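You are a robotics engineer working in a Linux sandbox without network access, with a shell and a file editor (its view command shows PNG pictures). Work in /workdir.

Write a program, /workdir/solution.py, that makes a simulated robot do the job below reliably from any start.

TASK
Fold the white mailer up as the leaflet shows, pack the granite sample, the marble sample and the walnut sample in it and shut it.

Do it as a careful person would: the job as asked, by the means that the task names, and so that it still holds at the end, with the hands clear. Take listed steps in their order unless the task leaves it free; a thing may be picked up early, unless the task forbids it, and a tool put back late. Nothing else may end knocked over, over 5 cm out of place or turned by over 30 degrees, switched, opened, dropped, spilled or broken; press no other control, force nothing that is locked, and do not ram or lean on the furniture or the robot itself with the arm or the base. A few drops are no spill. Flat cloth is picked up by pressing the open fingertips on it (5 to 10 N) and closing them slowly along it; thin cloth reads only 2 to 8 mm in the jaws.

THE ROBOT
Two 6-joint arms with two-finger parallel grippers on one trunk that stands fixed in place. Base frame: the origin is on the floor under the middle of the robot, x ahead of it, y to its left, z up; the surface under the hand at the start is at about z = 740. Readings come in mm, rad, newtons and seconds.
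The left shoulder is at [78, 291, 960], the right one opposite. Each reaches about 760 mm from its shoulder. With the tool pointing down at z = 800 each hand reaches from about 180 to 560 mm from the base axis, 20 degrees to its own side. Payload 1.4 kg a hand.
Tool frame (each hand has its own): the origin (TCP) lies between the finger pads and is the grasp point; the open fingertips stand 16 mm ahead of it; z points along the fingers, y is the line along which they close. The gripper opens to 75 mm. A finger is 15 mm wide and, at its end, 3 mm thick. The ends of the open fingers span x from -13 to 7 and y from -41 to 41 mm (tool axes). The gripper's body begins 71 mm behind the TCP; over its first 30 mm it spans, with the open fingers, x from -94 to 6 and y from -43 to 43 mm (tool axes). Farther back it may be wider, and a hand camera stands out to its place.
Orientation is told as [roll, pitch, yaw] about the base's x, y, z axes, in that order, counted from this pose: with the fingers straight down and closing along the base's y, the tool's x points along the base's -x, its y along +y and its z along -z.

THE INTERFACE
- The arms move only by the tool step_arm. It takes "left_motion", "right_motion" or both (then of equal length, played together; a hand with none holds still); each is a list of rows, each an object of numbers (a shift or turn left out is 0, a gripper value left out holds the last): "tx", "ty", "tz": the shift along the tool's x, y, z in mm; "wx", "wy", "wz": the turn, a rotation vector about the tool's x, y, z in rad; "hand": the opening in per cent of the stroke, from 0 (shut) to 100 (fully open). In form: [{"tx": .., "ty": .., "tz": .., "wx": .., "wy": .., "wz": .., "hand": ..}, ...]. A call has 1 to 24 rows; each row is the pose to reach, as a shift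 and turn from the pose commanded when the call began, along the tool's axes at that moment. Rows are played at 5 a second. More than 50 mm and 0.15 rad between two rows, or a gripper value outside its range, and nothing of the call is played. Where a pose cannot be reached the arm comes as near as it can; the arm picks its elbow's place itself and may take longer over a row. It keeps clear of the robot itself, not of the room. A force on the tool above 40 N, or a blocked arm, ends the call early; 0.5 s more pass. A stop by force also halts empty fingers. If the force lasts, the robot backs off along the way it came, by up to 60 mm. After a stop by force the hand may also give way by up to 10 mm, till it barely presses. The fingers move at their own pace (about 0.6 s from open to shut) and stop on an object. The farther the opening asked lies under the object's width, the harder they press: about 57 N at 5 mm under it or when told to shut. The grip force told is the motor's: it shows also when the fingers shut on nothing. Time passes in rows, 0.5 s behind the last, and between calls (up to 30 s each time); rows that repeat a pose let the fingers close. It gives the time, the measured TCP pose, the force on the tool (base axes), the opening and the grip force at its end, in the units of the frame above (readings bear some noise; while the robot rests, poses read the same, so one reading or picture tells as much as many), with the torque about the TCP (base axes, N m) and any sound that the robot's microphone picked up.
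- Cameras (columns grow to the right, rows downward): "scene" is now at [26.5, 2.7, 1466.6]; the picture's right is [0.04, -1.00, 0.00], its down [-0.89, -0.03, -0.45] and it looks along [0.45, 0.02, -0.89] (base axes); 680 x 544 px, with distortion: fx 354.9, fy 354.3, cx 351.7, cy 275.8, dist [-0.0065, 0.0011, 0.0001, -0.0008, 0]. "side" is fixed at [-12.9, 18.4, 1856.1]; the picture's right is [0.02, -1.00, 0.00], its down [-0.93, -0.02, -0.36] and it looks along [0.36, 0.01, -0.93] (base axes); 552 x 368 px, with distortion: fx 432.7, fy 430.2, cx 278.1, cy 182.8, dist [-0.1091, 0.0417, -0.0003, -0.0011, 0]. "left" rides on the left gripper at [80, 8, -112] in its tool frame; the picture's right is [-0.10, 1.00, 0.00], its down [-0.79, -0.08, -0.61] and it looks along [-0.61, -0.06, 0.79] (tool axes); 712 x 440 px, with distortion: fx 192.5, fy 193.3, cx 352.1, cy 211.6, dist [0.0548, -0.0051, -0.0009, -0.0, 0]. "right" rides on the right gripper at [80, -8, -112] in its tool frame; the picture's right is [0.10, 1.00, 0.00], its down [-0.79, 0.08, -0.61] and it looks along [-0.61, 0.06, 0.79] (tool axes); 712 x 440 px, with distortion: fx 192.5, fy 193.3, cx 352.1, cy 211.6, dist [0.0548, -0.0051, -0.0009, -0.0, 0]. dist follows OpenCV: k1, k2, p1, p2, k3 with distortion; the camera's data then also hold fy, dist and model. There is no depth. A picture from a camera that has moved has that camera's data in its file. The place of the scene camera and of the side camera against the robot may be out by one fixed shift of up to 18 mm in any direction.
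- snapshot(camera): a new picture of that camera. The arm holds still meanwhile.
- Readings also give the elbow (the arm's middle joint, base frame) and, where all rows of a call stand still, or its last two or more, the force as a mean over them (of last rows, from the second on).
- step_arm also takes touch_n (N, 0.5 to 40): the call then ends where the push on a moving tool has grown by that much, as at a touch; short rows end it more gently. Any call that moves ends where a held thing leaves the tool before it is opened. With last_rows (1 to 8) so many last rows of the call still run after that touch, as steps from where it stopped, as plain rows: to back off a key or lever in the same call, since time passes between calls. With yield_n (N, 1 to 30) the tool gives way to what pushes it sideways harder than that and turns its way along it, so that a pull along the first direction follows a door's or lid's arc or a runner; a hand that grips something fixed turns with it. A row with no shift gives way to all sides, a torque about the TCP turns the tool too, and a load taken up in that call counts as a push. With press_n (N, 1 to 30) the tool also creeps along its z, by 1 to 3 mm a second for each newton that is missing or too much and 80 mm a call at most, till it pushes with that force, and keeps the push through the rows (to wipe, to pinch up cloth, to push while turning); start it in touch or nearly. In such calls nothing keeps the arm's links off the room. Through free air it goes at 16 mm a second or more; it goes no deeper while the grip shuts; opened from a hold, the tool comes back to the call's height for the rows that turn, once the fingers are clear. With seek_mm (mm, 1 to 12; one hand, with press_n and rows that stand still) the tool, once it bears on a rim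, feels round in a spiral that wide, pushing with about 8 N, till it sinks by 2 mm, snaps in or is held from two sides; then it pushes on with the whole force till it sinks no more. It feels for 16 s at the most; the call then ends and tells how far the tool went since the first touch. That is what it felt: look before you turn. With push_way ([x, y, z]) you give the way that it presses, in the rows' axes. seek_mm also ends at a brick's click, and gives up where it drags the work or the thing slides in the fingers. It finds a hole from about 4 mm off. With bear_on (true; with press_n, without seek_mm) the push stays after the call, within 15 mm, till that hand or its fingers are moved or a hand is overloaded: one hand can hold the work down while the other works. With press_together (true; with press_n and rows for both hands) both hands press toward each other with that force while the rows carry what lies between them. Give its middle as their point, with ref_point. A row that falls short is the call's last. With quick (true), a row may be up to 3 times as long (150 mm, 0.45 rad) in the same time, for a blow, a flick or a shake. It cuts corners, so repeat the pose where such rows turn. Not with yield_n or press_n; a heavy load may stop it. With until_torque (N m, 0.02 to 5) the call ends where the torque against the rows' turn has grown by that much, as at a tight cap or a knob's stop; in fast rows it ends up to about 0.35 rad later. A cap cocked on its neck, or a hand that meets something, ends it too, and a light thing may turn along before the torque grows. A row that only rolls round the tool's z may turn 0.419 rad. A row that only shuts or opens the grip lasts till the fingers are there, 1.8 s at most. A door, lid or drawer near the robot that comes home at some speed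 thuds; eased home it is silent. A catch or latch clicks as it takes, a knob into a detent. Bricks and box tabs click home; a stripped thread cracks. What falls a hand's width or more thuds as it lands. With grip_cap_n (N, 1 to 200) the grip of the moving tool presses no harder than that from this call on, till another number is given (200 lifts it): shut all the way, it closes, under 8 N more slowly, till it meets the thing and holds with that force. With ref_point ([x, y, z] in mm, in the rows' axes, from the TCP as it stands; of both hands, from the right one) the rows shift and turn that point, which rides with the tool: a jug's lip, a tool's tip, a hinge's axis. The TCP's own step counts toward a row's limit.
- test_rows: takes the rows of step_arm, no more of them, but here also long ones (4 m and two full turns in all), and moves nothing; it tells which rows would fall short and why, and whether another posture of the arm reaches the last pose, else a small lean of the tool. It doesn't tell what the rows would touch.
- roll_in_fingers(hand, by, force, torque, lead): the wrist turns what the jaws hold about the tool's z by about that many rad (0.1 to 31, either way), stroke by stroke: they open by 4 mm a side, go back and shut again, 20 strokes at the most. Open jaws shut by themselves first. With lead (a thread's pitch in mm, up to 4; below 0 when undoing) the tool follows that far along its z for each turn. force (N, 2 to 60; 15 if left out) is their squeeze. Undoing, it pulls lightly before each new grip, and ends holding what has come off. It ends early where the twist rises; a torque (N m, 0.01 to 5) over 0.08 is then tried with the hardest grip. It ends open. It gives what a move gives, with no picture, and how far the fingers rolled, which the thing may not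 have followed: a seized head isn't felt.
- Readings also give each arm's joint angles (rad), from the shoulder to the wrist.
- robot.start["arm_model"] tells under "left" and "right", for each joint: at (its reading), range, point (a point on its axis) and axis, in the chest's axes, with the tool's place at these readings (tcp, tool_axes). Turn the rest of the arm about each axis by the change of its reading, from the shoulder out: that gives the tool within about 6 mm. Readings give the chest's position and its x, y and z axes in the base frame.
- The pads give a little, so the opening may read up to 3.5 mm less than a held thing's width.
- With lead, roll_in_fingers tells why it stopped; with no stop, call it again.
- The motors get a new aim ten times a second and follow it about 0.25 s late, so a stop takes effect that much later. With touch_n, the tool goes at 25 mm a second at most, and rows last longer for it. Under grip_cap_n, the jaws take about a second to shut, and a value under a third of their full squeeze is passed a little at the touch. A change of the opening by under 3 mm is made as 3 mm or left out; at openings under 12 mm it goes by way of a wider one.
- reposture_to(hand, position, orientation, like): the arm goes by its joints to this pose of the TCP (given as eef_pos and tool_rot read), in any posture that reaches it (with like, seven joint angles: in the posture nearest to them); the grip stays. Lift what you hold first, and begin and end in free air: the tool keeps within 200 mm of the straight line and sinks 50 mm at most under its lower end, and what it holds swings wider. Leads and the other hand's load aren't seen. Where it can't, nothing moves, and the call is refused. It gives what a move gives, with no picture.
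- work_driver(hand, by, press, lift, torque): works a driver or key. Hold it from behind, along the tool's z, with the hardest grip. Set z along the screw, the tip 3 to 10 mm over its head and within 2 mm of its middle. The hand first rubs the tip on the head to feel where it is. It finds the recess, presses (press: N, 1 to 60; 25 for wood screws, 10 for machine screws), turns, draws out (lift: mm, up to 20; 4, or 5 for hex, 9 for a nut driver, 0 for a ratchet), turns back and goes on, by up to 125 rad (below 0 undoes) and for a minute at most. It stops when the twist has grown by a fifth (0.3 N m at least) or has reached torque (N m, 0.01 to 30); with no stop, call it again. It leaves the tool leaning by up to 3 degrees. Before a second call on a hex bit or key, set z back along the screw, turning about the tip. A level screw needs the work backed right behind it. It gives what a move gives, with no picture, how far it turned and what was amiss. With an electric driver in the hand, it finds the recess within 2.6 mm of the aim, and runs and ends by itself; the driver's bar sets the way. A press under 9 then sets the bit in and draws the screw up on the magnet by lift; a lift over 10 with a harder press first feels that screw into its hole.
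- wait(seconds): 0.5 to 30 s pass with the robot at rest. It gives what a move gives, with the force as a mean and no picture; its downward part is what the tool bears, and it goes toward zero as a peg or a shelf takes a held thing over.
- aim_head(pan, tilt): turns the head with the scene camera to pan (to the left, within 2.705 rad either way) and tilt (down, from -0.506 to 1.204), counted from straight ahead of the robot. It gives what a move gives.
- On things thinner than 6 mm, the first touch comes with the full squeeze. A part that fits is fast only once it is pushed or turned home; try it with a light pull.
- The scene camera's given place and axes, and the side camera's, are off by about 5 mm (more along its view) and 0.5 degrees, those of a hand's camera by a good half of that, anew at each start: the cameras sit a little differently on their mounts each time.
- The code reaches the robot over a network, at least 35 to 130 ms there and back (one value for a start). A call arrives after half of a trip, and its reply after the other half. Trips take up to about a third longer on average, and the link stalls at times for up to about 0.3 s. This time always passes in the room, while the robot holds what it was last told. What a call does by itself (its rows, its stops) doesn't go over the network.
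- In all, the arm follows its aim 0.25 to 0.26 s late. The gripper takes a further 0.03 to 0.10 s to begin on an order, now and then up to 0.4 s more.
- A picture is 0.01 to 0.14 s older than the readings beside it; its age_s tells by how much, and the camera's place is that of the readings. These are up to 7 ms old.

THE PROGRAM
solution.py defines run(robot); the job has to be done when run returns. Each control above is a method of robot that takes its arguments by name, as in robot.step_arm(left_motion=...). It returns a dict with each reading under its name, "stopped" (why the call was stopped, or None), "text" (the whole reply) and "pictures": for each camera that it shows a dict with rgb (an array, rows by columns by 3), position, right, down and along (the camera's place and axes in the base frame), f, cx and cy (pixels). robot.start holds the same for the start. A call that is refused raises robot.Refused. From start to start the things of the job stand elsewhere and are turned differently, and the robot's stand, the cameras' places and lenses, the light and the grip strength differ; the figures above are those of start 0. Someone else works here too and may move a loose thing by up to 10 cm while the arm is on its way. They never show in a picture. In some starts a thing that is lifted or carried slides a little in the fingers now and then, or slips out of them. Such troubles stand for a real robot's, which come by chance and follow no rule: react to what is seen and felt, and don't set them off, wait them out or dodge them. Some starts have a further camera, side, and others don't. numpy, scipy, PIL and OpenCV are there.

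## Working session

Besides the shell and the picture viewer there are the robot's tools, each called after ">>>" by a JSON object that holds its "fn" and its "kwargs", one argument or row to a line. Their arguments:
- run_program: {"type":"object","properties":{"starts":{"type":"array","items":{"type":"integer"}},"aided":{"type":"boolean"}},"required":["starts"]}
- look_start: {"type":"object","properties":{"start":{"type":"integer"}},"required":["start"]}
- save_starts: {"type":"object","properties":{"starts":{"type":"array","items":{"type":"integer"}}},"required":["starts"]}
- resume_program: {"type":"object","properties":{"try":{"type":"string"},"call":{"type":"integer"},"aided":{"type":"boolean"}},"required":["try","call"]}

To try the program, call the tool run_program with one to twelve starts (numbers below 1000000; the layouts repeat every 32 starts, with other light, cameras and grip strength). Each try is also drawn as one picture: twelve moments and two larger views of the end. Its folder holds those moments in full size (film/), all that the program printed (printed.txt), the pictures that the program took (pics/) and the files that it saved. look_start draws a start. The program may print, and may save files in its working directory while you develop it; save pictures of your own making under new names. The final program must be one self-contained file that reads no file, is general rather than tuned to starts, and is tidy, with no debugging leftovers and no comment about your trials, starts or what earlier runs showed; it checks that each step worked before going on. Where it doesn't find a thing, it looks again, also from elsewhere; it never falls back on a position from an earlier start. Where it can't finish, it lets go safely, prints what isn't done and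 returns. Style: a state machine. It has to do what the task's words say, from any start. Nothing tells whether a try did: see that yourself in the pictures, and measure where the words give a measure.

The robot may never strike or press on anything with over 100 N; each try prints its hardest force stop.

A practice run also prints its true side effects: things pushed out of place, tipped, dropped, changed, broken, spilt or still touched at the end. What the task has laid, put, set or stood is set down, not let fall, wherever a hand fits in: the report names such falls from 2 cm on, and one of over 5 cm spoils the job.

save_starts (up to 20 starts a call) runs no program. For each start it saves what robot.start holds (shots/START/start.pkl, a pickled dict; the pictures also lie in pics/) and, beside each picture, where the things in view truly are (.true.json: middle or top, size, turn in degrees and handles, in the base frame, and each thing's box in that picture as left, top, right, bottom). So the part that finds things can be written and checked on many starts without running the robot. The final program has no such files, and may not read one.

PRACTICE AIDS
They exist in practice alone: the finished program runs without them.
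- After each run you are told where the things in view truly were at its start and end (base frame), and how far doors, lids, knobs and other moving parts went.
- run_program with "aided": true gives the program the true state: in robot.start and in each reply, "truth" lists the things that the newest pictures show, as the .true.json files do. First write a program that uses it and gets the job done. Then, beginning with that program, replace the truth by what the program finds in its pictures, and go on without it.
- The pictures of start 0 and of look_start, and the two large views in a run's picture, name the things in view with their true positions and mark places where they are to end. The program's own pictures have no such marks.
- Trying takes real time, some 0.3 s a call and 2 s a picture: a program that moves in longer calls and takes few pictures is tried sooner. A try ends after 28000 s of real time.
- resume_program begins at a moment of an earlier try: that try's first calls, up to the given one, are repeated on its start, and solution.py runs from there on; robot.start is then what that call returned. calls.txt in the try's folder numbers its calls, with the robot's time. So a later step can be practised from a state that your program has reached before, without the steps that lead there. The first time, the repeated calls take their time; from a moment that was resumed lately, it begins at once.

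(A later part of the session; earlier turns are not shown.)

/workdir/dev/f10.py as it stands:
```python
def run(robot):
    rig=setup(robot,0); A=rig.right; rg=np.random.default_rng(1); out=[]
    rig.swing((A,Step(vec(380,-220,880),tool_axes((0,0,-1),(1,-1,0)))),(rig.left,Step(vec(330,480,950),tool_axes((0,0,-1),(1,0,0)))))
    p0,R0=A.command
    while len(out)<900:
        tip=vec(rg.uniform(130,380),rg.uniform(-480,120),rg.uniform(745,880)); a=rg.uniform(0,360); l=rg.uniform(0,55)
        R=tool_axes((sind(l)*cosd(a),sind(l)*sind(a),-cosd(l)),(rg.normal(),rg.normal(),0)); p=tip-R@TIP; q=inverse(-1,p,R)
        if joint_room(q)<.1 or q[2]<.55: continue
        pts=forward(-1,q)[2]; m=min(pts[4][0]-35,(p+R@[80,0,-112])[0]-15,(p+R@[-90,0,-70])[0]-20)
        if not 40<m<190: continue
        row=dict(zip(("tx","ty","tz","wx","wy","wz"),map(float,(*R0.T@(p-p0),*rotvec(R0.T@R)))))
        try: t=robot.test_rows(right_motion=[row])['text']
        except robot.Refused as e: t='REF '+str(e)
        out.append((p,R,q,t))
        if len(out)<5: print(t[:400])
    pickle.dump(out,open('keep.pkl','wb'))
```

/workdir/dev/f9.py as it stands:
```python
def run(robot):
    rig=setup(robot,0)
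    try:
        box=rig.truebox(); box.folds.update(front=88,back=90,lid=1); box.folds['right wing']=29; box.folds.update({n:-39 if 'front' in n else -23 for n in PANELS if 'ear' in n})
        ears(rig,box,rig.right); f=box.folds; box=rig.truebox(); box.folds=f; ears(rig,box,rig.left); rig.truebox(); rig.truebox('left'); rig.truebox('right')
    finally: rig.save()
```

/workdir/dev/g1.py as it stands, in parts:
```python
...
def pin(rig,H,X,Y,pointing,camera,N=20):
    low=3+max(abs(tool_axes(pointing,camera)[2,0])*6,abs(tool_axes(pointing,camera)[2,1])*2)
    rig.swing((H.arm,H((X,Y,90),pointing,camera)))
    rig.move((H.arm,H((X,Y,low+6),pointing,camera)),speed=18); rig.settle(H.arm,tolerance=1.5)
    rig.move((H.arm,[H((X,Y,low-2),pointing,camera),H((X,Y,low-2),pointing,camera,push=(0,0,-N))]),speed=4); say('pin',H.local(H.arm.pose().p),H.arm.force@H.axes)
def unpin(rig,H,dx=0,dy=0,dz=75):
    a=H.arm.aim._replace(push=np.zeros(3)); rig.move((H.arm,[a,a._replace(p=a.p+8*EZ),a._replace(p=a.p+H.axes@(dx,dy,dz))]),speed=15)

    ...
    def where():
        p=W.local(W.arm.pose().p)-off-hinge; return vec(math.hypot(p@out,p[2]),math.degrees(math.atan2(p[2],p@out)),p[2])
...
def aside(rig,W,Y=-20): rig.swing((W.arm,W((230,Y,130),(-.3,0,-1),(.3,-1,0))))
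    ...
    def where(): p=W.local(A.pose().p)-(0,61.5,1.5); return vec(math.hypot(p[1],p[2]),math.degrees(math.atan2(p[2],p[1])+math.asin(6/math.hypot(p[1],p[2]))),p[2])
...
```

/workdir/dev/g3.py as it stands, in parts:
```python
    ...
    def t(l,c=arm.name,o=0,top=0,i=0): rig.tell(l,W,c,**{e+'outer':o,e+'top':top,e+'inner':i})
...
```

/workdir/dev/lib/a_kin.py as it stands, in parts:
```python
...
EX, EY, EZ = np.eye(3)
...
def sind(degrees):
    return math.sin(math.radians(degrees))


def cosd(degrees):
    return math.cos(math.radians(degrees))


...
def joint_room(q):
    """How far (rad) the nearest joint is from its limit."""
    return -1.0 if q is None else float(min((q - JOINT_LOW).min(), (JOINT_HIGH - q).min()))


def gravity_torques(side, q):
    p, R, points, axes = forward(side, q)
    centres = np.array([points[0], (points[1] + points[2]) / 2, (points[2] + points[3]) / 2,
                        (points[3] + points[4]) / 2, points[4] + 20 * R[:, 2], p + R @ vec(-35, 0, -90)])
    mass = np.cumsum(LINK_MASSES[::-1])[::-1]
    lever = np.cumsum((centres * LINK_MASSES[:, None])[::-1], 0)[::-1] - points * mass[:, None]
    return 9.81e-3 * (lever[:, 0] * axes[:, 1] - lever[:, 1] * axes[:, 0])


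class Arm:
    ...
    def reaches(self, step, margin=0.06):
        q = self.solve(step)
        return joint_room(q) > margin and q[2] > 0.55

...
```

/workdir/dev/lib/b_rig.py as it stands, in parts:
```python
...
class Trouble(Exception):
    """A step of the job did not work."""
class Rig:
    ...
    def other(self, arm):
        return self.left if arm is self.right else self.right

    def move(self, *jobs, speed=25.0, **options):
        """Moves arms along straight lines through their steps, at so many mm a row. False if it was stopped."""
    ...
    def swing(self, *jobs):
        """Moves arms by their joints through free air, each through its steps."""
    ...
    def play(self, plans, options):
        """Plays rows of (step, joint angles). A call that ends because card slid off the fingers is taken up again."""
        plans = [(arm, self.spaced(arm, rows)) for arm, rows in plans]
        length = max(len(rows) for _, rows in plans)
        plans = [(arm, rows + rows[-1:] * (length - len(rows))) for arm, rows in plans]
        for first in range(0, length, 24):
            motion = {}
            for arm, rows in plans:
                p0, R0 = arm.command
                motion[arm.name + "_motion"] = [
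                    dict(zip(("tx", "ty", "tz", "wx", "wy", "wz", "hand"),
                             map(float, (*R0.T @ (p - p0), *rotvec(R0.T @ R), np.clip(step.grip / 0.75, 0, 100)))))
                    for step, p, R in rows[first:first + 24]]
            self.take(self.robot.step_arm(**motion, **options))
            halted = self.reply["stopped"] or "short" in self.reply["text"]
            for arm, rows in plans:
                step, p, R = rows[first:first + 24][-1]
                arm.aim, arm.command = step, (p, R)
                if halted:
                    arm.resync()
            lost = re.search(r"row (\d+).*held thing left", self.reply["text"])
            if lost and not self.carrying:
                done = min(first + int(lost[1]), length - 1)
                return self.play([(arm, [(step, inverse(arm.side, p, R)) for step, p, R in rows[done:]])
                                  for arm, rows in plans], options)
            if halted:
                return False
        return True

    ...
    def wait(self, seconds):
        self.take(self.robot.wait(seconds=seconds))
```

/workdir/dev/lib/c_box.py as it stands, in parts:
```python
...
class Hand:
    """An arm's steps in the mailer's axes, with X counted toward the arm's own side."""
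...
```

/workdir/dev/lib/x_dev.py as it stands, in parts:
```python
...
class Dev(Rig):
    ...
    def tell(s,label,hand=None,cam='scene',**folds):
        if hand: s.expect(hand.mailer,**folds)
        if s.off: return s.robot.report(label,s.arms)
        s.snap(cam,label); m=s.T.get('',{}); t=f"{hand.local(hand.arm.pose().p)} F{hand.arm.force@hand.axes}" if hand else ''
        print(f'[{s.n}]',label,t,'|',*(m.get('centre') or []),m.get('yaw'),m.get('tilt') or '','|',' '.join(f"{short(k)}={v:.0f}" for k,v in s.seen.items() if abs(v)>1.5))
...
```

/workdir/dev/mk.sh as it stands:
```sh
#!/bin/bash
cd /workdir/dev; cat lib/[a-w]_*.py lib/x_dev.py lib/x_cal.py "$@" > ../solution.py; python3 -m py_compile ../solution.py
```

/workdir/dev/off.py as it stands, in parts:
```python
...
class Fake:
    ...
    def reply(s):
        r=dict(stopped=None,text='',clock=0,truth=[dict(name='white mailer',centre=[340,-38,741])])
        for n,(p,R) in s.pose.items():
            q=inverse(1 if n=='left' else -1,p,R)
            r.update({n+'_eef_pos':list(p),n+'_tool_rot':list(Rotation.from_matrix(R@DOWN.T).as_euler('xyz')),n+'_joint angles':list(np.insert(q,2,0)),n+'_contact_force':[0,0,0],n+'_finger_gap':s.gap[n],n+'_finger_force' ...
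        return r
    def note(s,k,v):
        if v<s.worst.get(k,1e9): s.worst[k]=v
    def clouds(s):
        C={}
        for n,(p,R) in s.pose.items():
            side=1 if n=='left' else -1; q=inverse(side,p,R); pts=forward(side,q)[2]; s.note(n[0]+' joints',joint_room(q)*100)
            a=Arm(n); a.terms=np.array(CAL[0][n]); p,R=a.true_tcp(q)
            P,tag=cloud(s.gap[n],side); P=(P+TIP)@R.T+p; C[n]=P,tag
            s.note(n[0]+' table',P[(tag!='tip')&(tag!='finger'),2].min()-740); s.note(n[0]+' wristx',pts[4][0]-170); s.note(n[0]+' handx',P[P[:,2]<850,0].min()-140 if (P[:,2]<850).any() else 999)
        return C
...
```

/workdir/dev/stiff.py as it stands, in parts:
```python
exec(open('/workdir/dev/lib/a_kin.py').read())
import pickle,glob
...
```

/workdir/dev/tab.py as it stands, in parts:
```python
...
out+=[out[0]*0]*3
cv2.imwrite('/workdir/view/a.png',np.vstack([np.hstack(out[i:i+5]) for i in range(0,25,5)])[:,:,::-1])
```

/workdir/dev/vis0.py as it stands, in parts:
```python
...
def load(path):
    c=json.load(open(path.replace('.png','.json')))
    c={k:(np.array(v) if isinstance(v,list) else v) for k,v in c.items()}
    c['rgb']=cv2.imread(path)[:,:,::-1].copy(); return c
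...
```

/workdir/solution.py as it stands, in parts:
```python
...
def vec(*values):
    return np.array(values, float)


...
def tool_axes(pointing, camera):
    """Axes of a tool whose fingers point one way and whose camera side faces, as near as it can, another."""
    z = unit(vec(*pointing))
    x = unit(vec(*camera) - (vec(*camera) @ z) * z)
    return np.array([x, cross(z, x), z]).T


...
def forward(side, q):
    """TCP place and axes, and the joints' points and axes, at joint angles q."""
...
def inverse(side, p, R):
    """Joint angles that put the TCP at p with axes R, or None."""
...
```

>>> {"fn": "run_program", "kwargs": {
  "starts": [0],
  "aided": true
}}

```text
start 0: the program crashed; ended at 0 s after 0 calls; force stops 0; side effects: none; picture: runs/043_start0/film.png
truly, at the start (base frame, mm): white mailer middle [340.0, -38.0, 741.0], turned -83.0 degrees; granite sample middle [283.0, 331.0, 749.0], turned -8.0 degrees; white mailer inside top [344.0, -37.0, 743.0], turned -83.0 degrees; marble sample middle [475.0, 270.0, 749.0], turned -80.0 degrees; walnut sample middle [514.0, -388.0, 749.0], turned 160.0 degrees; white mailer right front ear middle [266.0, -180.0, 741.0], turned to -0.0 degrees (shut 90.0, open 0.0); white mailer right outer wall middle [358.0, -176.0, 741.0], turned to 0.0 degrees (shut 90.0, open 0.0); white mailer right wall top middle [362.0, -211.0, 741.0], turned to 0.0 degrees (shut 90.0, open 0.0); white mailer front wall middle [248.0, -49.0, 741.0], turned to 0.0 degrees (shut 90.0, open 0.0); white mailer left inner wall middle [313.0, 170.0, 741.0], turned to 0.0 degrees (shut 90.0, open 0.0); white mailer right inner wall middle [366.0, -245.0, 741.0], turned to 0.0 degrees (shut 90.0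, open 0.0); white mailer left wall top middle [318.0, 136.0, 741.0], turned to 0.0 degrees (shut 90.0, open 0.0); white mailer left outer wall middle [322.0, 101.0, 741.0], turned to 0.0 degrees (shut 90.0, open 0.0); white mailer right back ear middle [448.0, -157.0, 741.0], turned to 0.0 degrees (shut 90.0, open 0.0); white mailer left front ear middle [232.0, 82.0, 741.0], turned to -0.0 degrees (shut 90.0, open 0.0); white mailer back wall middle [432.0, -26.0, 741.0], turned to -0.0 degrees (shut 90.0, open 0.0)
truly, at the end (base frame, mm): white mailer middle [340.0, -38.0, 741.0], turned -83.0 degrees; granite sample middle [283.0, 331.0, 749.0], turned -8.0 degrees; white mailer inside top [344.0, -37.0, 743.0], turned -83.0 degrees; marble sample middle [475.0, 270.0, 749.0], turned -80.0 degrees; walnut sample middle [514.0, -388.0, 749.0], turned 160.0 degrees; white mailer right front ear middle [266.0, -180.0, 741.0], turned to -0.0 degrees (shut 90.0, open 0.0); white mailer right outer wall middle [358.0, -176.0, 741.0], turned to 0.0 degrees (shut 90.0, open 0.0); white mailer right wall top middle [362.0, -211.0, 741.0], turned to 0.0 degrees (shut 90.0, open 0.0); white mailer front wall middle [248.0, -49.0, 741.0], turned to 0.0 degrees (shut 90.0, open 0.0); white mailer left inner wall middle [313.0, 170.0, 741.0], turned to 0.0 degrees (shut 90.0, open 0.0); white mailer right inner wall middle [366.0, -245.0, 741.0], turned to 0.0 degrees (shut 90.0, open 0.0); white mailer left wall top middle [318.0, 136.0, 741.0], turned to 0.0 degrees (shut 90.0, open 0.0); white mailer left outer wall middle [322.0, 101.0, 741.0], turned to 0.0 degrees (shut 90.0, open 0.0); white mailer right back ear middle [448.0, -157.0, 741.0], turned to 0.0 degrees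 (shut 90.0, open 0.0); white mailer left front ear middle [232.0, 82.0, 741.0], turned to -0.0 degrees (shut 90.0, open 0.0); white mailer back wall middle [432.0, -26.0, 741.0], turned to -0.0 degrees (shut 90.0, open 0.0)
truly, parts that move: white mailer right front ear turns from 90 (shut) to 0 (open) degrees: -0 at the start, -0 to -0 on the way, -0 at the end; white mailer right outer wall turns from 90 (shut) to 0 (open) degrees: 0 at the start, 0 to 0 on the way, 0 at the end; white mailer right wall top turns from 90 (shut) to 0 (open) degrees: 0 at the start, 0 to 0 on the way, 0 at the end; white mailer front wall turns from 90 (shut) to 0 (open) degrees: 0 at the start, 0 to 0 on the way, 0 at the end; white mailer left inner wall turns from 90 (shut) to 0 (open) degrees: 0 at the start, 0 to 0 on the way, 0 at the end; white mailer right inner wall turns from 90 (shut) to 0 (open) degrees: 0 at the start, 0 to 0 on the way, 0 at the end; white mailer left wall top turns from 90 (shut) to 0 (open) degrees: 0 at the start, 0 to 0 on the way, 0 at the end; white mailer left outer wall turns from 90 (shut) to 0 (open) degrees: 0 at the start, 0 to 0 on the way, 0 at the end
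Traceback (most recent call last):
  File "solution.py", line 528, in run
    rig.swing((A,Step(vec(380,-220,880),tool_axes((0,0,-1),(1,-1,0)))),(rig.left,Step(vec(330,480,950),tool_axes((0,0,-1),(1,0,0)))))
    ~~~~~~~~~^^^^^^^^^^^^^^^^^^^^^^^^^^^^^^^^^^^^^^^^^^^^^^^^^^^^^^^^^^^^^^^^^^^^^^^^^^^^^^^^^^^^^^^^^^^^^^^^^^^^^^^^^^^^^^^^^^^^^^^^
  File "solution.py", line 258, in swing
    return self.play(plans, {})
           ~~~~~~~~~^^^^^^^^^^^
  File "solution.py", line 262, in play
    plans = [(arm, self.spaced(arm, rows)) for arm, rows in plans]
                   ~~~~~~~~~~~^^^^^^^^^^^
  File "solution.py", line 295, in spaced
    raise Trouble(f"the {arm.name} hand can't reach {step.p.round()}")
<run_path>.Trouble: the left hand can't reach [330. 480. 950.]
```

```bash
cd /workdir/dev; sed -i 's/tool_axes((0,0,-1),(1,-1,0)))),(rig.left,Step(vec(330,480,950),tool_axes((0,0,-1),(1,0,0)))))/tool_axes((0,0,-1),(1,0,0)))),(rig.left,Step(vec(330,420,950),tool_axes((0,0,-1),(1,0,0)))))/' f10.py; cat > /tmp/t.py <<'E'
exec(open('/workdir/solution.py').read())
for c in [(1,0,0),(-1,0,0),(0,1,0),(0,-1,0)]:
    R=tool_axes((0,0,-1),c); print(c,inverse(-1,vec(380,-220,880),R),inverse(1,vec(330,420,950),R))
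E
./mk.sh g1.py f10.py; python3 /tmp/t.py
```

```text
(1, 0, 0) [ 0.3  0.1  2.1  0.9  1.6 -2.9] [-0.5 -0.1  2.   1.2  1.6  2.7]
(-1, 0, 0) [0.2 0.4 1.7 1.  1.6 0.2] [-0.4  0.2  1.7  1.2  1.6 -0.4]
(0, 1, 0) [0.1 0.3 1.9 0.9 1.6 1.7] [-0.3  0.   1.9  1.2  1.6 -1.8]
(0, -1, 0) [ 0.4  0.3  1.8  1.   1.6 -1.2] [-0.5  0.2  1.8  1.2  1.6  1. ]
```

```bash
cd /workdir/dev; sed -i 's/tool_axes((0,0,-1),(1,0,0))/tool_axes((0,0,-1),(-1,0,0))/g' f10.py; ./mk.sh g1.py f10.py
```

```text
(no output)
```

>>> {"fn": "run_program", "kwargs": {
  "starts": [0],
  "aided": true
}}

```text
start 0: the program ran to its end; ended at 59 s after 901 calls; force stops 0; side effects: none; picture: runs/044_start0/film.png
truly, at the start (base frame, mm): white mailer middle [340.0, -38.0, 741.0], turned -83.0 degrees; granite sample middle [283.0, 331.0, 749.0], turned -8.0 degrees; white mailer inside top [344.0, -37.0, 743.0], turned -83.0 degrees; marble sample middle [475.0, 270.0, 749.0], turned -80.0 degrees; walnut sample middle [514.0, -388.0, 749.0], turned 160.0 degrees; white mailer right front ear middle [266.0, -180.0, 741.0], turned to -0.0 degrees (shut 90.0, open 0.0); white mailer right outer wall middle [358.0, -176.0, 741.0], turned to 0.0 degrees (shut 90.0, open 0.0); white mailer right wall top middle [362.0, -211.0, 741.0], turned to 0.0 degrees (shut 90.0, open 0.0); white mailer front wall middle [248.0, -49.0, 741.0], turned to 0.0 degrees (shut 90.0, open 0.0); white mailer left inner wall middle [313.0, 170.0, 741.0], turned to 0.0 degrees (shut 90.0, open 0.0); white mailer right inner wall middle [366.0, -245.0, 741.0], turned to 0.0 degrees (shut 90.0, open 0.0); white mailer left wall top middle [318.0, 136.0, 741.0], turned to 0.0 degrees (shut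 90.0, open 0.0); white mailer left outer wall middle [322.0, 101.0, 741.0], turned to 0.0 degrees (shut 90.0, open 0.0); white mailer right back ear middle [448.0, -157.0, 741.0], turned to 0.0 degrees (shut 90.0, open 0.0); white mailer left front ear middle [232.0, 82.0, 741.0], turned to -0.0 degrees (shut 90.0, open 0.0); white mailer back wall middle [432.0, -26.0, 741.0], turned to -0.0 degrees (shut 90.0, open 0.0)
truly, at the end (base frame, mm): white mailer middle [340.0, -38.0, 741.0], turned -83.0 degrees; granite sample middle [283.0, 331.0, 749.0], turned -8.0 degrees; white mailer inside top [344.0, -37.0, 743.0], turned -83.0 degrees; marble sample middle [475.0, 270.0, 749.0], turned -80.0 degrees; walnut sample middle [514.0, -388.0, 749.0], turned 160.0 degrees; white mailer right wall top middle [362.0, -211.0, 741.0], turned to 0.0 degrees (shut 90.0, open 0.0); white mailer right inner wall middle [366.0, -245.0, 741.0], turned to 0.0 degrees (shut 90.0, open 0.0); white mailer right outer wall middle [358.0, -176.0, 741.0], turned to 0.0 degrees (shut 90.0, open 0.0); white mailer right back ear middle [448.0, -157.0, 741.0], turned to 0.0 degrees (shut 90.0, open 0.0); white mailer right front ear middle [266.0, -180.0, 741.0], turned to -0.0 degrees (shut 90.0, open 0.0); white mailer right lid wing middle [539.0, -134.0, 741.0], turned to 0.0 degrees (shut 90.0, open 0.0); white mailer back wall middle [432.0, -26.0, 741.0], turned to -0.0 degrees (shut 90.0, open 0.0); white mailer front wall middle [248.0, -49.0, 741.0], turned to 0.0 degrees (shut 90.0, open 0.0); white mailer lid middle [523.0, -14.0, 741.0], turned to -0.0 degrees (shut 90.0, open 0.0); white mailer left inner wall middle [313.0, 170.0, 741.0], turned to 0.0 degrees (shut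 90.0, open 0.0); white mailer tuck flap middle [610.0, -3.0, 741.0], turned to -0.0 degrees (shut 90.0, open 0.0)
truly, parts that move: white mailer right front ear turns from 90 (shut) to 0 (open) degrees: -0 at the start, -0 to -0 on the way, -0 at the end; white mailer right outer wall turns from 90 (shut) to 0 (open) degrees: 0 at the start, 0 to 0 on the way, 0 at the end; white mailer right wall top turns from 90 (shut) to 0 (open) degrees: 0 at the start, 0 to 0 on the way, 0 at the end; white mailer front wall turns from 90 (shut) to 0 (open) degrees: 0 at the start, 0 to 0 on the way, 0 at the end; white mailer left inner wall turns from 90 (shut) to 0 (open) degrees: 0 at the start, 0 to 0 on the way, 0 at the end; white mailer right inner wall turns from 90 (shut) to 0 (open) degrees: 0 at the start, 0 to 0 on the way, 0 at the end; white mailer left wall top turns from 90 (shut) to 0 (open) degrees: 0 at the start, 0 to 0 on the way, 0 at the end; white mailer left outer wall turns from 90 (shut) to 0 (open) degrees: 0 at the start, 0 to 0 on the way, 0 at the end
right hand would fall short: row 1 (row 1: the arm would meet the robot's body; short by 23.0 mm and 0.14 rad; no clear posture reaches the last pose from here; it does with the tool turned by [0.035, 0.262, -0.017] rad about the base axes)
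every row is in reach
every row is in reach
right hand would fall short: row 1 (row 1: the arm would meet the robot's body; short by 30.0 mm and 0.209 rad; no clear posture reaches the last pose from here; it does with the tool turned by [-0.192, 0.07, -0.175] rad about the base axes)
```

```bash
cd /workdir/dev; cat > keep.py <<'E'
exec(open('/workdir/solution.py').read())
import collections
from scipy.optimize import minimize
D=pickle.load(open('/workdir/runs/044_start0/keep.pkl','rb'))
print(collections.Counter(re.sub(r'[-\d.]+','#',t)[:90] for *_,t in D))
bad=np.array(['body' in t for *_,t in D]); ok=np.array(['every row' in t for *_,t in D])
P=np.array([d[0] for d in D]); R=np.array([d[1] for d in D]); Q=np.array([d[2] for d in D]); J=np.array([forward(-1,q)[2] for q in Q])
parts={'tip':P+R@vec(0,0,16),'cam':P+R@vec(80,-8,-112),'back':P+R@vec(-80,0,-70),'motor':P+R@vec(-44,0,-166),'wrist':J[:,4],'j4':J[:,3],'elbow':J[:,2]}
import matplotlib; matplotlib.use('Agg'); import matplotlib.pyplot as plt
fig,ax=plt.subplots(2,4,figsize=(18,10))
for a,(k,v) in zip(ax.flat,parts.items()):
    a.scatter(v[ok,1],v[ok,0],c='g',s=8); a.scatter(v[bad,1],v[bad,0],c='r',s=8); a.set_title(k); a.grid()
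plt.tight_layout(); plt.savefig('/workdir/view/a.png',dpi=80)
E
python3 keep.py
```

```text
Counter({'every row is in reach': 504, "right hand would fall short: row # (row #: the arm would meet the robot's body; short by #": 391, 'right hand would fall short: row # (row #: joint # at its end (# is at the shoulder); shor': 5})Traceback (most recent call last):
  File "/workdir/dev/keep.py", line 9, in <module>
    import matplotlib; matplotlib.use('Agg'); import matplotlib.pyplot as plt
    ^^^^^^^^^^^^^^^^^
ModuleNotFoundError: No module named 'matplotlib'
```

```bash
cd /workdir/dev; head -8 keep.py > k2.py; cat >> k2.py <<'E'
ims=[]
for k,v in parts.items():
    im=np.full((400,500,3),255,np.uint8); f=lambda x,y:(int((200-y)*.62),int(400-(x+20)*.9))
    for x in range(0,450,50): cv2.line(im,f(x,200),f(x,-600),(200,200,200)); cv2.putText(im,str(x),f(x,200),0,.35,(0,0,0))
    for y in range(-600,200,100): cv2.line(im,f(-20,y),f(450,y),(200,200,200)); cv2.putText(im,str(y),f(-15,y),0,.35,(0,0,0))
    for p,b in zip(v,bad): cv2.circle(im,f(*p[:2]),2,(0,0,255) if b else (0,160,0),-1)
    cv2.putText(im,k,(200,20),0,.6,(0,0,0)); ims.append(im)
cv2.imwrite('/workdir/view/a.png',np.vstack([np.hstack(ims[:3]),np.hstack(ims[3:6])]))
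E
mv k2.py keep.py; python3 keep.py >/dev/null
```

```text
(no output)
```

View /workdir/view/a.png

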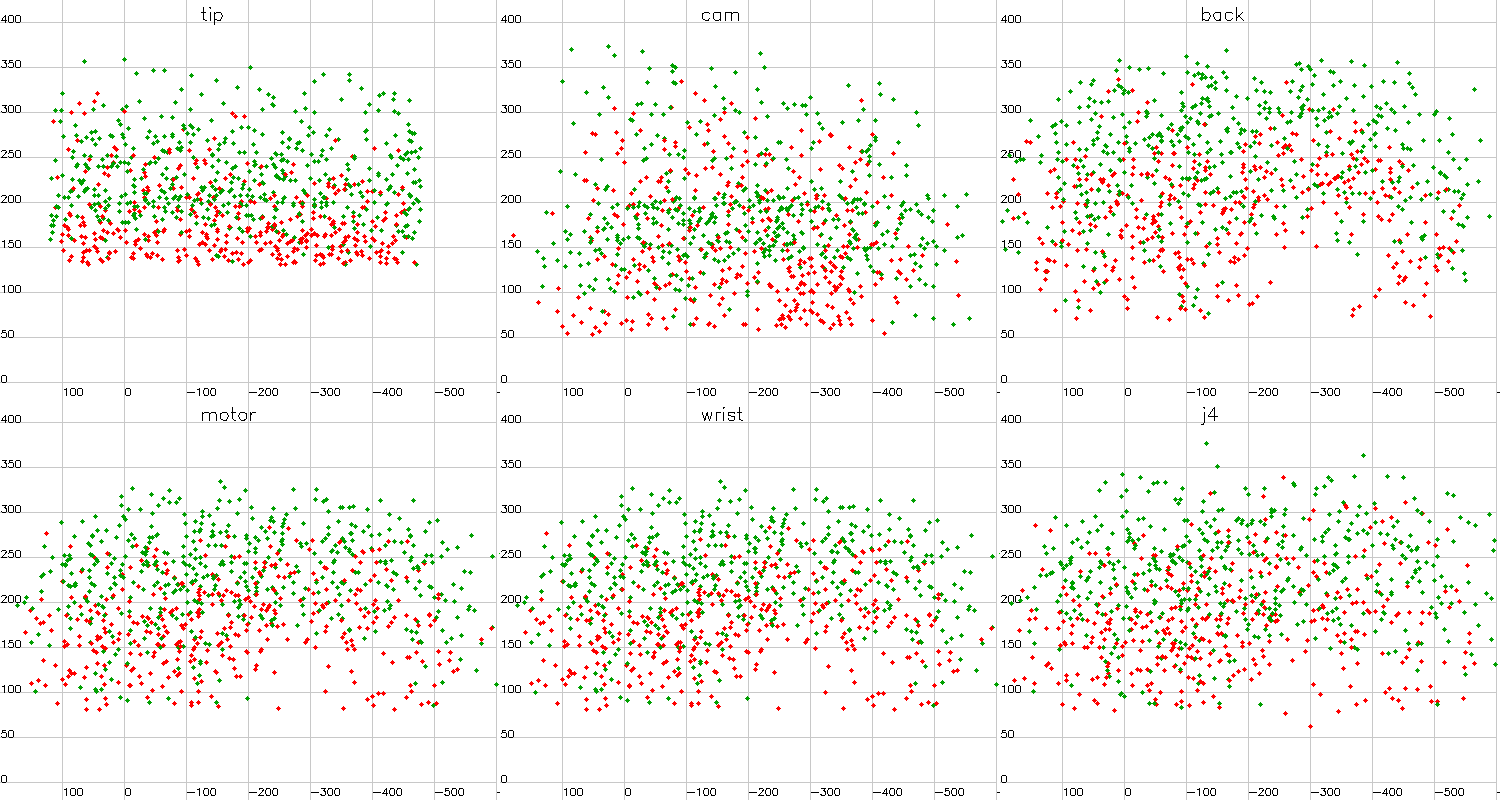

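```bash
cd /workdir/dev; head -7 keep.py > k2.py; cat >> k2.py <<'E'
parts={'tip':P+R@vec(0,0,0),'mid':P+R@vec(-30,0,-45),'cam':P+R@vec(80,-8,-112),'body':P+R@vec(-44,0,-90),'wrist':J[:,4],'j4':J[:,3]}
V=np.array(list(parts.values())); keep=bad|ok; V=V[:,keep]; b=bad[keep]
def marg(c):
    x0,z0=c[:2]; r=c[2:8,None]; dx=V[...,0]-x0; dz=V[...,2]-z0
    plat=np.where((dx<0)&(dz<0),np.maximum(dx,dz),np.hypot(np.maximum(dx,0),np.maximum(dz,0)))-r
    col=np.hypot(np.hypot(V[...,0]-60,V[...,1]+300),np.maximum(V[...,2]-c[8],0))-c[9:15,None]
    mast=np.hypot(V[...,0]-c[15],V[...,1])-c[16]-r
    return np.concatenate([plat,col,mast])
def loss(c,s): m=marg(c).min(0); return np.logaddexp(0,np.where(b,m,-m)/s).clip(0,6).sum()+1e-4*((c-c0)**2).sum()
best=None
for x0,z0 in((120,780),(140,900),(100,1100),(130,830)):
    c0=vec(x0,z0,40,45,40,60,50,50,960,80,90,80,110,100,100,0,40); c=c0.copy()
    for s in(15,8,4): c=minimize(loss,c,args=(s,),method='Powell').x
    m=marg(c); e=((m.min(0)<0)!=b); print(round(loss(c,4)),e.sum(),c.round(),np.bincount(m.argmin(0)[b],minlength=18))
    if best is None or e.sum()<best[0]: best=e.sum(),c
c=best[1]; m=marg(c); e=((m.min(0)<0)!=b)
for i in np.where(e)[0][:40]: print(b[i],round(m[:,i].min()),m[:,i].argmin(),V[0,i].round(),V[2,i].round(),V[4,i].round(),Q[keep][i].round(1))
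E
python3 k2.py | tail -45
```

```text
Counter({'every row is in reach': 504, "right hand would fall short: row # (row #: the arm would meet the robot's body; short by #": 391, 'right hand would fall short: row # (row #: joint # at its end (# is at the shoulder); shor': 5})
180 60 [157. 853.  17.  30.  20.  55.  15.  44. 998.  77.  90.  81. 103.  89.  94.  -3.  30.] [122  46  41 106   2   0   0   0  67   6   1   0   0   0   0   0   0   0]
180 59 [157. 853.  16.  29.  19.  54.  14.  46. 998.  76.  90.  81. 103.  89.  94.  -7.  36.] [122  46  41 106   2   0   0   0  67   6   1   0   0   0   0   0   0   0]
186 60 [155. 850.  19.  33.  22.  58.  18.  47. 998.  76.  90.  81. 103.  89.  94.  -5.  33.] [122  49  41 103   2   0   0   0  67   6   1   0   0   0   0   0   0   0]
179 60 [157. 853.  17.  30.  19.  55.  15.  46. 998.  77.  90.  81. 103.  89.  94.  -4.  30.] [122  46  41 106   2   0   0   0  67   6   1   0   0   0   0   0   0   0]
False -2 2 [ 232. -142.  763.] [ 154. -107.  871.] [274. -53. 904.] [0.9 0.7 2.  0.9 1.9 0.7]
True 2 3 [189. -35. 808.] [ 94.  -5. 904.] [171. -96. 968.] [1.1 0.1 2.6 0.2 1.7 1.8]
False -2 2 [252.  77. 787.] [146.  45. 870.] [253.  23. 951.] [1.  0.6 2.  0.2 1.6 1.1]
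True 7 3 [ 231. -171.  808.] [ 292. -213.  925.] [ 203. -122.  971.] [ 0.9  0.1  2.5  0.6  1.6 -1.4]
True 2 3 [ 256. -103.  780.] [ 320. -115.  902.] [208. -47. 936.] [ 1.   0.5  2.2  0.6  1.7 -1.5]
False -18 0 [ 155. -365.  764.] [ 197. -447.  866.] [ 307. -371.  846.] [-0.3  0.9  2.1  1.   1.6 -0.9]
True 1 0 [ 145. -425.  871.] [  68. -400.  983.] [ 193. -409. 1035.] [-0.7 -0.3  2.5  0.8  1.7 -0.5]
True 11 2 [302.  73. 797.] [187. 116. 859.] [250.  48. 959.] [1.1 0.6 1.8 0.5 2.  1.7]
False 0 2 [276. -93. 832.] [149. -55. 872.] [211. -79. 990.] [1.  0.1 2.4 0.4 2.2 1.3]
False -20 3 [ 200. -485.  795.] [ 208. -489.  933.] [ 191. -620.  901.] [-1.2  0.8  1.8  1.1  1.3  0.5]
False 0 0 [ 159. -466.  869.] [ 141. -392.  983.] [ 169. -514. 1034.] [-1.1 -0.   2.3  0.9  1.6  0.3]
False 0 0 [ 173. -167.  775.] [ 105. -154.  894.] [ 231. -117.  929.] [0.8 0.4 2.4 0.7 1.7 0.7]
False -11 8 [ 137. -187.  887.] [ 126. -324.  903.] [ 197. -288. 1013.] [ 0.1 -0.3  2.7  1.1  0.7 -1.1]
False -16 2 [ 198. -430.  762.] [ 130. -505.  856.] [ 251. -488.  915.] [-0.8  0.5  2.3  0.7  1.3 -1.1]
False -75 3 [ 163. -454.  810.] [ 154. -489.  943.] [ 108. -601.  881.] [-1.4  0.8  1.9  1.2  1.2  0.4]
False -15 3 [ 222. -461.  776.] [ 291. -378.  862.] [ 197. -430.  943.] [-0.8  0.   2.7  0.2  1.9  1.8]
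True 10 2 [304.  40. 789.] [186. -22. 823.] [260. -37. 935.] [ 0.9  0.5  2.3 -0.4  1.7  0.7]
True 4 0 [178.  72. 808.] [ 73.  82. 897.] [176. 135. 968.] [1.3 0.9 1.2 1.3 1.9 1.2]
True 1 2 [ 184. -117.  762.] [ 114. -159.  873.] [220. -95. 929.] [0.9 0.4 2.4 0.4 1.6 0.4]
False -3 2 [196. -20. 768.] [140. -96. 869.] [241. -32. 934.] [1.  0.5 2.2 0.3 1.4 0.4]
True 8 2 [288.  85. 808.] [183.  11. 859.] [184. 119. 941.] [1.3 0.8 1.6 0.4 2.3 0.1]
False -2 2 [193.   1. 761.] [139. -63. 870.] [266. -41. 911.] [0.9 0.6 2.1 0.3 1.2 0.7]
False -28 3 [ 159. -471.  776.] [  64. -532.  857.] [ 171. -615.  871.] [-1.2  0.9  1.8  1.3  1.1 -0.9]
False -36 2 [ 169. -466.  805.] [  71. -557.  836.] [ 172. -594.  919.] [-1.2  0.7  1.9  1.3  1.1 -1.6]
True 3 2 [ 289. -200.  780.] [ 178. -207.  861.] [ 268. -278.  933.] [ 0.1  0.1  2.7 -0.2  1.3  0.6]
True 1 3 [ 233. -219.  848.] [ 252. -228.  984.] [ 126. -179.  977.] [ 1.1 -0.3  2.8  0.6  2.  -1.7]
False -5 3 [290.   2. 827.] [231. -69. 930.] [144.  34. 913.] [ 1.3  0.6  2.1  0.1  2.4 -0.9]
True 12 3 [255. -74. 798.] [334. -92. 909.] [215. -60. 965.] [ 1.   0.3  2.2  0.6  1.6 -1.8]
True 13 2 [210. -82. 800.] [ 149. -172.  885.] [188. -74. 971.] [1.1 0.2 2.4 0.3 1.7 0. ]
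False -5 3 [ 265. -475.  785.] [ 176. -445.  886.] [ 153. -578.  866.] [-1.2  0.7  2.2  0.5  0.7  0.3]
False -12 8 [ 204. -258.  786.] [ 128. -285.  898.] [ 247. -253.  953.] [0.2 0.1 2.6 0.4 1.5 0. ]
False -25 2 [ 262. -463.  762.] [ 151. -505.  832.] [ 238. -475.  932.] [-0.8  0.3  2.5  0.2  1.2 -1. ]
True 1 1 [ 203. -106.  836.] [ 265. -169.  941.] [ 146. -135.  995.] [ 1.1 -0.2  2.7  0.4  1.5 -1.6]
True 4 3 [ 175. -366.  877.] [ 185. -343. 1012.] [ 168. -218.  964.] [ 0.7 -0.   2.7  1.   2.2 -0.8]
True 5 3 [226.  66. 866.] [ 224.   64. 1004.] [107. 127. 975.] [ 1.5  0.8  1.4  1.2  2.2 -1. ]
True 5 2 [ 181. -174.  841.] [  64. -112.  877.] [153. -56. 962.] [1.2 0.4 2.2 1.2 2.2 1.5]
False -1 0 [ 173. -349.  841.] [ 139. -361.  974.] [ 215. -471.  955.] [-0.8  0.3  2.3  1.   1.3  0.1]
False -11 3 [ 224. -265.  795.] [ 201. -218.  923.] [ 182. -352.  937.] [-0.4 -0.1  2.9  0.2  1.2  1.3]
False -12 0 [ 160. -459.  856.] [ 186. -448.  991.] [ 124. -568.  984.] [-1.3  0.4  2.1  1.1  1.4  0.8]
False 0 0 [173. -84. 788.] [160. -22. 910.] [291.  -2. 883.] [0.9 1.  1.5 1.4 1.5 0.9]
```

```bash
cd /workdir/dev
python3 - <<'E'
s=open('lib/a_kin.py').read()
s=s.replace('''def gravity_torques''','''def body_room(side, q):
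    """How far (mm) the hand is from the robot's platform and from the arm's own column."""
    p, R, points, _ = forward(side, q)
    parts = np.vstack([p + vec([0, 0, 0], [-30, 0, -45], [80, 8 * side, -112], [-44, 0, -90]) @ R.T, points[3]])
    over = np.maximum(np.abs(parts) - [157, 450, 853], 0)
    over[:, 0] *= parts[:, 0] > 0
    beside = parts - [60, 300 * side, 998]
    beside[:, 2] = np.maximum(beside[:, 2], 0)
    return min((np.linalg.norm(over, axis=1) - [17, 30, 24, 57, 45]).min(),
               (np.linalg.norm(beside, axis=1) - [77, 90, 81, 103, 94]).min())


def gravity_torques''')
s=s.replace("return joint_room(q) > margin and q[2] > 0.55","return joint_room(q) > margin and q[2] > 0.55 and body_room(self.side, q) > 8")
open('lib/a_kin.py','w').write(s)
s=open('lib/b_rig.py').read()
s=s.replace('''            if halted:
                return False
        return True''','''            if halted and "touch_n" in options and self.reply["stopped"]:
                return False
            if halted:
                raise Trouble("a move ended early: " + str(self.reply["stopped"] or "out of reach"))
        return True''')
open('lib/b_rig.py','w').write(s)
s=open('off.py').read()
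s=s.replace("""s.note(n[0]+' wristx',pts[4][0]-170); s.note(n[0]+' handx',P[P[:,2]<850,0].min()-140 if (P[:,2]<850).any() else 999)""","s.note(n[0]+' keepout',body_room(side,q))")
open('off.py','w').write(s)
E
cat > g2.py <<'E'
def ear(rig,W,which,peak=154):
    A=W.arm; sy=-1 if which=='front' else 1; name=W.end+which+' ear'; t=lambda l,c='scene',**k:rig.tell(l,W,c,**k)
    def axes(yaw): return vec(-cosd(yaw),sind(yaw),-1.1),vec(-sind(yaw),-cosd(yaw),0)
    def S(e,gap=0,N=0,d=44,r=15,up=0,wall=88):
        u=vec(0,sy*cosd(wall),sind(wall)); n=vec(0,-sy*sind(wall),cosd(wall))
        along,normal=EX*cosd(e)+n*sind(e),n*cosd(e)-EX*sind(e)
        P,C=axes(np.interp(e,[0,60,150],[-15,5,28] if sy<0 else [-5,8,38]))
        R=tool_axes(P,C); half=1.5+6*abs(R[:,0]@normal)+2*abs(R[:,1]@normal)
        return W(vec(105,sy*61.5,1.5)+u*r+along*d-normal*(half+gap)+up*EZ,P,C,0,normal*N)
    def B(X,Y,Z=16): return W((X,sy*Y,Z),*axes(-25 if sy<0 else -10))
    Y=135 if sy<0 else 122
    rig.swing((A,B(165,Y,85))); rig.move((A,B(126,Y)),speed=15); t('behind')
    rig.move((A,[B(136,108),B(145,88)]+[S(e,0,2.5*min(1,(e+20)/30)) for e in(0,15,30,45,60)]),speed=8)
    rig.move((A,[S(e,0,2) for e in(75,90,105,120,132,143,peak)]),speed=8); t('peak',**{name:152}); rig.wait(5)
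    rig.move((A,[S(e) for e in(140,125,105,88)]+[S(75,10),S(70,45,up=40)]),speed=14); t('free',**{name:90})
def ears(rig,box,arm,last=False):
    W,H=Hand(arm,box),Hand(rig.other(arm),box)
    pin(rig,H,15,-8,(-.28,.05,-1),(1,0,0),16)
    ear(rig,W,'front'); ear(rig,W,'back')
    if last: upright(rig,W)
    aside(rig,W); unpin(rig,H,40,0,110); aside(rig,H)
def upright(rig,W):
    A=W.arm; P,C=(-.7,.2,-1),(.3,-1,0); t=lambda l,c='scene',**k:rig.tell(l,W,c,**k)
    rig.swing((A,W((95,-105,100),P,C))); rig.move((A,[W((85,-105,42),P,C),W((85,-64,42),P,C,0,(0,2.5,0))]),speed=10); t('front',front=92)
    rig.move((A,[W((85,-100,42),P,C),W((190,-100,110),P,C)]),speed=15)
    P,C=(-1,.15,-.62),(0,-1,0)
    rig.swing((A,W((220,40,150),P,C))); rig.move((A,[W((200,150,150),P,C),W((80,150,150),P,C)])); rig.move((A,W((80,62,150),P,C)),speed=12); t('back',back=92,front=84)
    rig.move((A,[W((80,120,150),P,C),W((200,120,150),P,C)]),speed=15); t('up',back=84)
E
./mk.sh g1.py g2.py g3.py f9.py; python3 off.py 376 -12 -86
```

```text
behind [[0.3, 0.0, -1.0], [-0.6, -0.3, -0.7]] r.finger~rfe
peak [[0.3, 0.0, -1.0], [-0.6, 0.3, -0.7]] r.finger~front r.finger~rfe r.body~rw
free [[0.3, 0.0, -1.0], [-0.7, 0.1, -0.7]]
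behind [[0.3, 0.0, -1.0], [-0.7, -0.0, -0.7]]
peak [[0.3, 0.0, -1.0], [-0.5, 0.4, -0.7]] r.finger~back r.finger~rfe r.finger~rbe r.finger~rw r.body~rw r.motor~rw
free [[0.3, 0.0, -1.0], [-0.7, 0.1, -0.7]]
behind [[0.6, -0.3, -0.7], [-0.3, 0.0, -1.0]] l keepout=10 l.finger~lfe
peak [[0.6, 0.3, -0.7], [-0.3, 0.0, -1.0]] l keepout=17 l.finger~front l.finger~lfe
free [[0.7, 0.1, -0.7], [-0.3, 0.0, -1.0]]
behind [[0.7, -0.1, -0.7], [-0.3, 0.0, -1.0]]
peak [[0.5, 0.4, -0.7], [-0.3, 0.0, -1.0]] l.finger~back l.finger~lfe l.finger~lbe l.finger~lw l.body~lw
free [[0.7, 0.1, -0.7], [-0.3, 0.0, -1.0]]
rows 379
```

>>> {"fn": "resume_program", "kwargs": {
  "try": "041_start0",
  "call": 115,
  "aided": true
}}

```text
start 0: the program crashed; ended at 293 s after 32 calls; force stops 0; side effects: sample box is still touched; sample box left front ear is still touched; picture: runs/045_start0/film.png
truly, at the start (base frame, mm): white mailer middle [340.0, -38.0, 741.0], turned -83.0 degrees; granite sample middle [283.0, 331.0, 749.0], turned -8.0 degrees; white mailer inside top [344.0, -37.0, 743.0], turned -83.0 degrees; marble sample middle [475.0, 270.0, 749.0], turned -80.0 degrees; walnut sample middle [514.0, -388.0, 749.0], turned 160.0 degrees; white mailer right front ear middle [266.0, -180.0, 741.0], turned to -0.0 degrees (shut 90.0, open 0.0); white mailer right outer wall middle [358.0, -176.0, 741.0], turned to 0.0 degrees (shut 90.0, open 0.0); white mailer right wall top middle [362.0, -211.0, 741.0], turned to 0.0 degrees (shut 90.0, open 0.0); white mailer front wall middle [248.0, -49.0, 741.0], turned to 0.0 degrees (shut 90.0, open 0.0); white mailer left inner wall middle [313.0, 170.0, 741.0], turned to 0.0 degrees (shut 90.0, open 0.0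); white mailer right inner wall middle [366.0, -245.0, 741.0], turned to 0.0 degrees (shut 90.0, open 0.0); white mailer left wall top middle [318.0, 136.0, 741.0], turned to 0.0 degrees (shut 90.0, open 0.0); white mailer left outer wall middle [322.0, 101.0, 741.0], turned to 0.0 degrees (shut 90.0, open 0.0); white mailer right back ear middle [448.0, -157.0, 741.0], turned to 0.0 degrees (shut 90.0, open 0.0); white mailer left front ear middle [232.0, 82.0, 741.0], turned to -0.0 degrees (shut 90.0, open 0.0); white mailer back wall middle [432.0, -26.0, 741.0], turned to -0.0 degrees (shut 90.0, open 0.0)
truly, at the end (base frame, mm): white mailer middle [400.0, -5.0, 741.0], turned -76.0 degrees; granite sample middle [283.0, 331.0, 749.0], turned -8.0 degrees; white mailer inside top [404.0, -4.0, 743.0], turned -76.0 degrees; marble sample middle [475.0, 270.0, 749.0], turned -80.0 degrees; walnut sample middle [514.0, -388.0, 749.0], turned 160.0 degrees; white mailer left front ear middle [288.0, 96.0, 769.0], turned to -39.9 degrees (shut 90.0, open 0.0); white mailer front wall middle [336.0, -22.0, 772.0], turned to 81.8 degrees (shut 90.0, open 0.0); white mailer back wall middle [462.0, 11.0, 773.0], turned to 84.4 degrees (shut 90.0, open 0.0); white mailer right outer wall middle [434.0, -141.0, 742.0], turned to 0.0 degrees (shut 90.0, open 0.0); white mailer right front ear middle [365.0, -151.0, 771.0], turned to -8.0 degrees (shut 90.0, open 0.0); white mailer lid middle [470.0, 13.0, 864.0], turned to 0.7 degrees (shut 90.0, open 0.0); white mailer right back ear middle [505.0, -113.0, 770.0], turned to -24.0 degrees (shut 90.0, open 0.0); white mailer left outer wall middle [365.0, 130.0, 742.0], turned to 0.4 degrees (shut 90.0, open 0.0);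 white mailer left wall top middle [356.0, 164.0, 742.0], turned to -0.0 degrees (shut 90.0, open 0.0); white mailer left inner wall middle [348.0, 197.0, 742.0], turned to 0.5 degrees (shut 90.0, open 0.0); white mailer right wall top middle [443.0, -175.0, 742.0], turned to 1.2 degrees (shut 90.0, open 0.0)
truly, parts that move: white mailer right front ear turns from 90 (shut) to 0 (open) degrees: -0 at the start, -41.3 to 9.3 on the way, -8 at the end; white mailer right outer wall turns from 90 (shut) to 0 (open) degrees: 0 at the start, -1.3 to 0 on the way, 0 at the end; white mailer right wall top turns from 90 (shut) to 0 (open) degrees: 0 at the start, 0 to 1.3 on the way, 1.2 at the end; white mailer front wall turns from 90 (shut) to 0 (open) degrees: 0 at the start, 0 to 107.6 on the way, 81.8 at the end; white mailer left inner wall turns from 90 (shut) to 0 (open) degrees: 0 at the start, 0 to 0.5 on the way, 0.5 at the end; white mailer right inner wall turns from 90 (shut) to 0 (open) degrees: 0 at the start, 0 to 0.1 on the way, 0.1 at the end; white mailer left wall top turns from 90 (shut) to 0 (open) degrees: 0 at the start, 0 to 0 on the way, -0 at the end; white mailer left outer wall turns from 90 (shut) to 0 (open) degrees: 0 at the start, 0 to 0.5 on the way, 0.4 at the end
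[1] box [376. -12.] -86.0 rw=29 rfe=-39 lfe=-39 rbe=-23
pin [ 16.9 -10.9   1.6] [-0.5  0.7 23.6]
[7] behind [ 130.4 -147.4   29.7] F[15.3  1.  24.4] | 381.0 -20.0 742.0 -89.0  | front=82 rfe=-41 back=86 lfe=-39 lbe=-23
[10] peak [ 68.  -44.   15.5] F[-0.3  1.6 -0.8] | 401.0 -2.0 741.0 -77.0  | front=100 rfe=4 back=86 lfe=-39 lbe=-23
[13] free [165.6 -38.   56.1] F[-1.1  0.7 -2. ] | 402.0 -2.0 741.0 -76.0  | front=94 rfe=-2 back=86 lfe=-39 lbe=-23
[16] behind [126.2 122.1  18. ] F[1.2 4.1 0.2] | 402.0 -2.0 741.0 -76.0  | rbe=-24 front=94 back=86 rw=29 lfe=-39 rfe=-2
[19] peak [68.  47.6 22.4] F[2.6 1.2 2.9] | 402.0 -2.0 741.0 -76.0  | front=96 back=86 rbe=-24 rw=29 lfe=-39
[22] free [167.5  36.2  54.1] F[-0.9 -1.5 -0.5] | 402.0 -2.0 741.0 -76.0  | front=87 rfe=-8 back=86 lfe=-39 rbe=-24 rw=29
[26] box [400.  -5.] -76.0 rw=29 rfe=-8 lfe=-39 rbe=-24 front=87 back=86 lbe=-23
pin [16.  -8.5  1.4] [ 0.  -2.3 22. ]
   [32] ["left hand out of reach, approached as far as the arm can: row 6 (row 6: the arm would meet the robot's body; short by 9.0 mm and 0.0 rad)"]
Traceback (most recent call last):
  File "solution.py", line 606, in run
    ears(rig,box,rig.right); f=box.folds; box=rig.truebox(); box.folds=f; ears(rig,box,rig.left); rig.truebox(); rig.truebox('left'); rig.truebox('right')
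                                                                          ~~~~^^^^^^^^^^^^^^^^^^
  File "solution.py", line 558, in ears
    ear(rig,W,'front'); ear(rig,W,'back')
    ~~~^^^^^^^^^^^^^^^
  File "solution.py", line 551, in ear
    rig.swing((A,B(165,Y,85))); rig.move((A,B(126,Y)),speed=15); t('behind')
                                ~~~~~~~~^^^^^^^^^^^^^^^^^^^^^^^
  File "solution.py", line 253, in move
    return self.play(plans, options)
           ~~~~~~~~~^^^^^^^^^^^^^^^^
  File "solution.py", line 300, in play
    raise Trouble("a move ended early: " + str(self.reply["stopped"] or "out of reach"))
<run_path>.Trouble: a move ended early: out of reach
```

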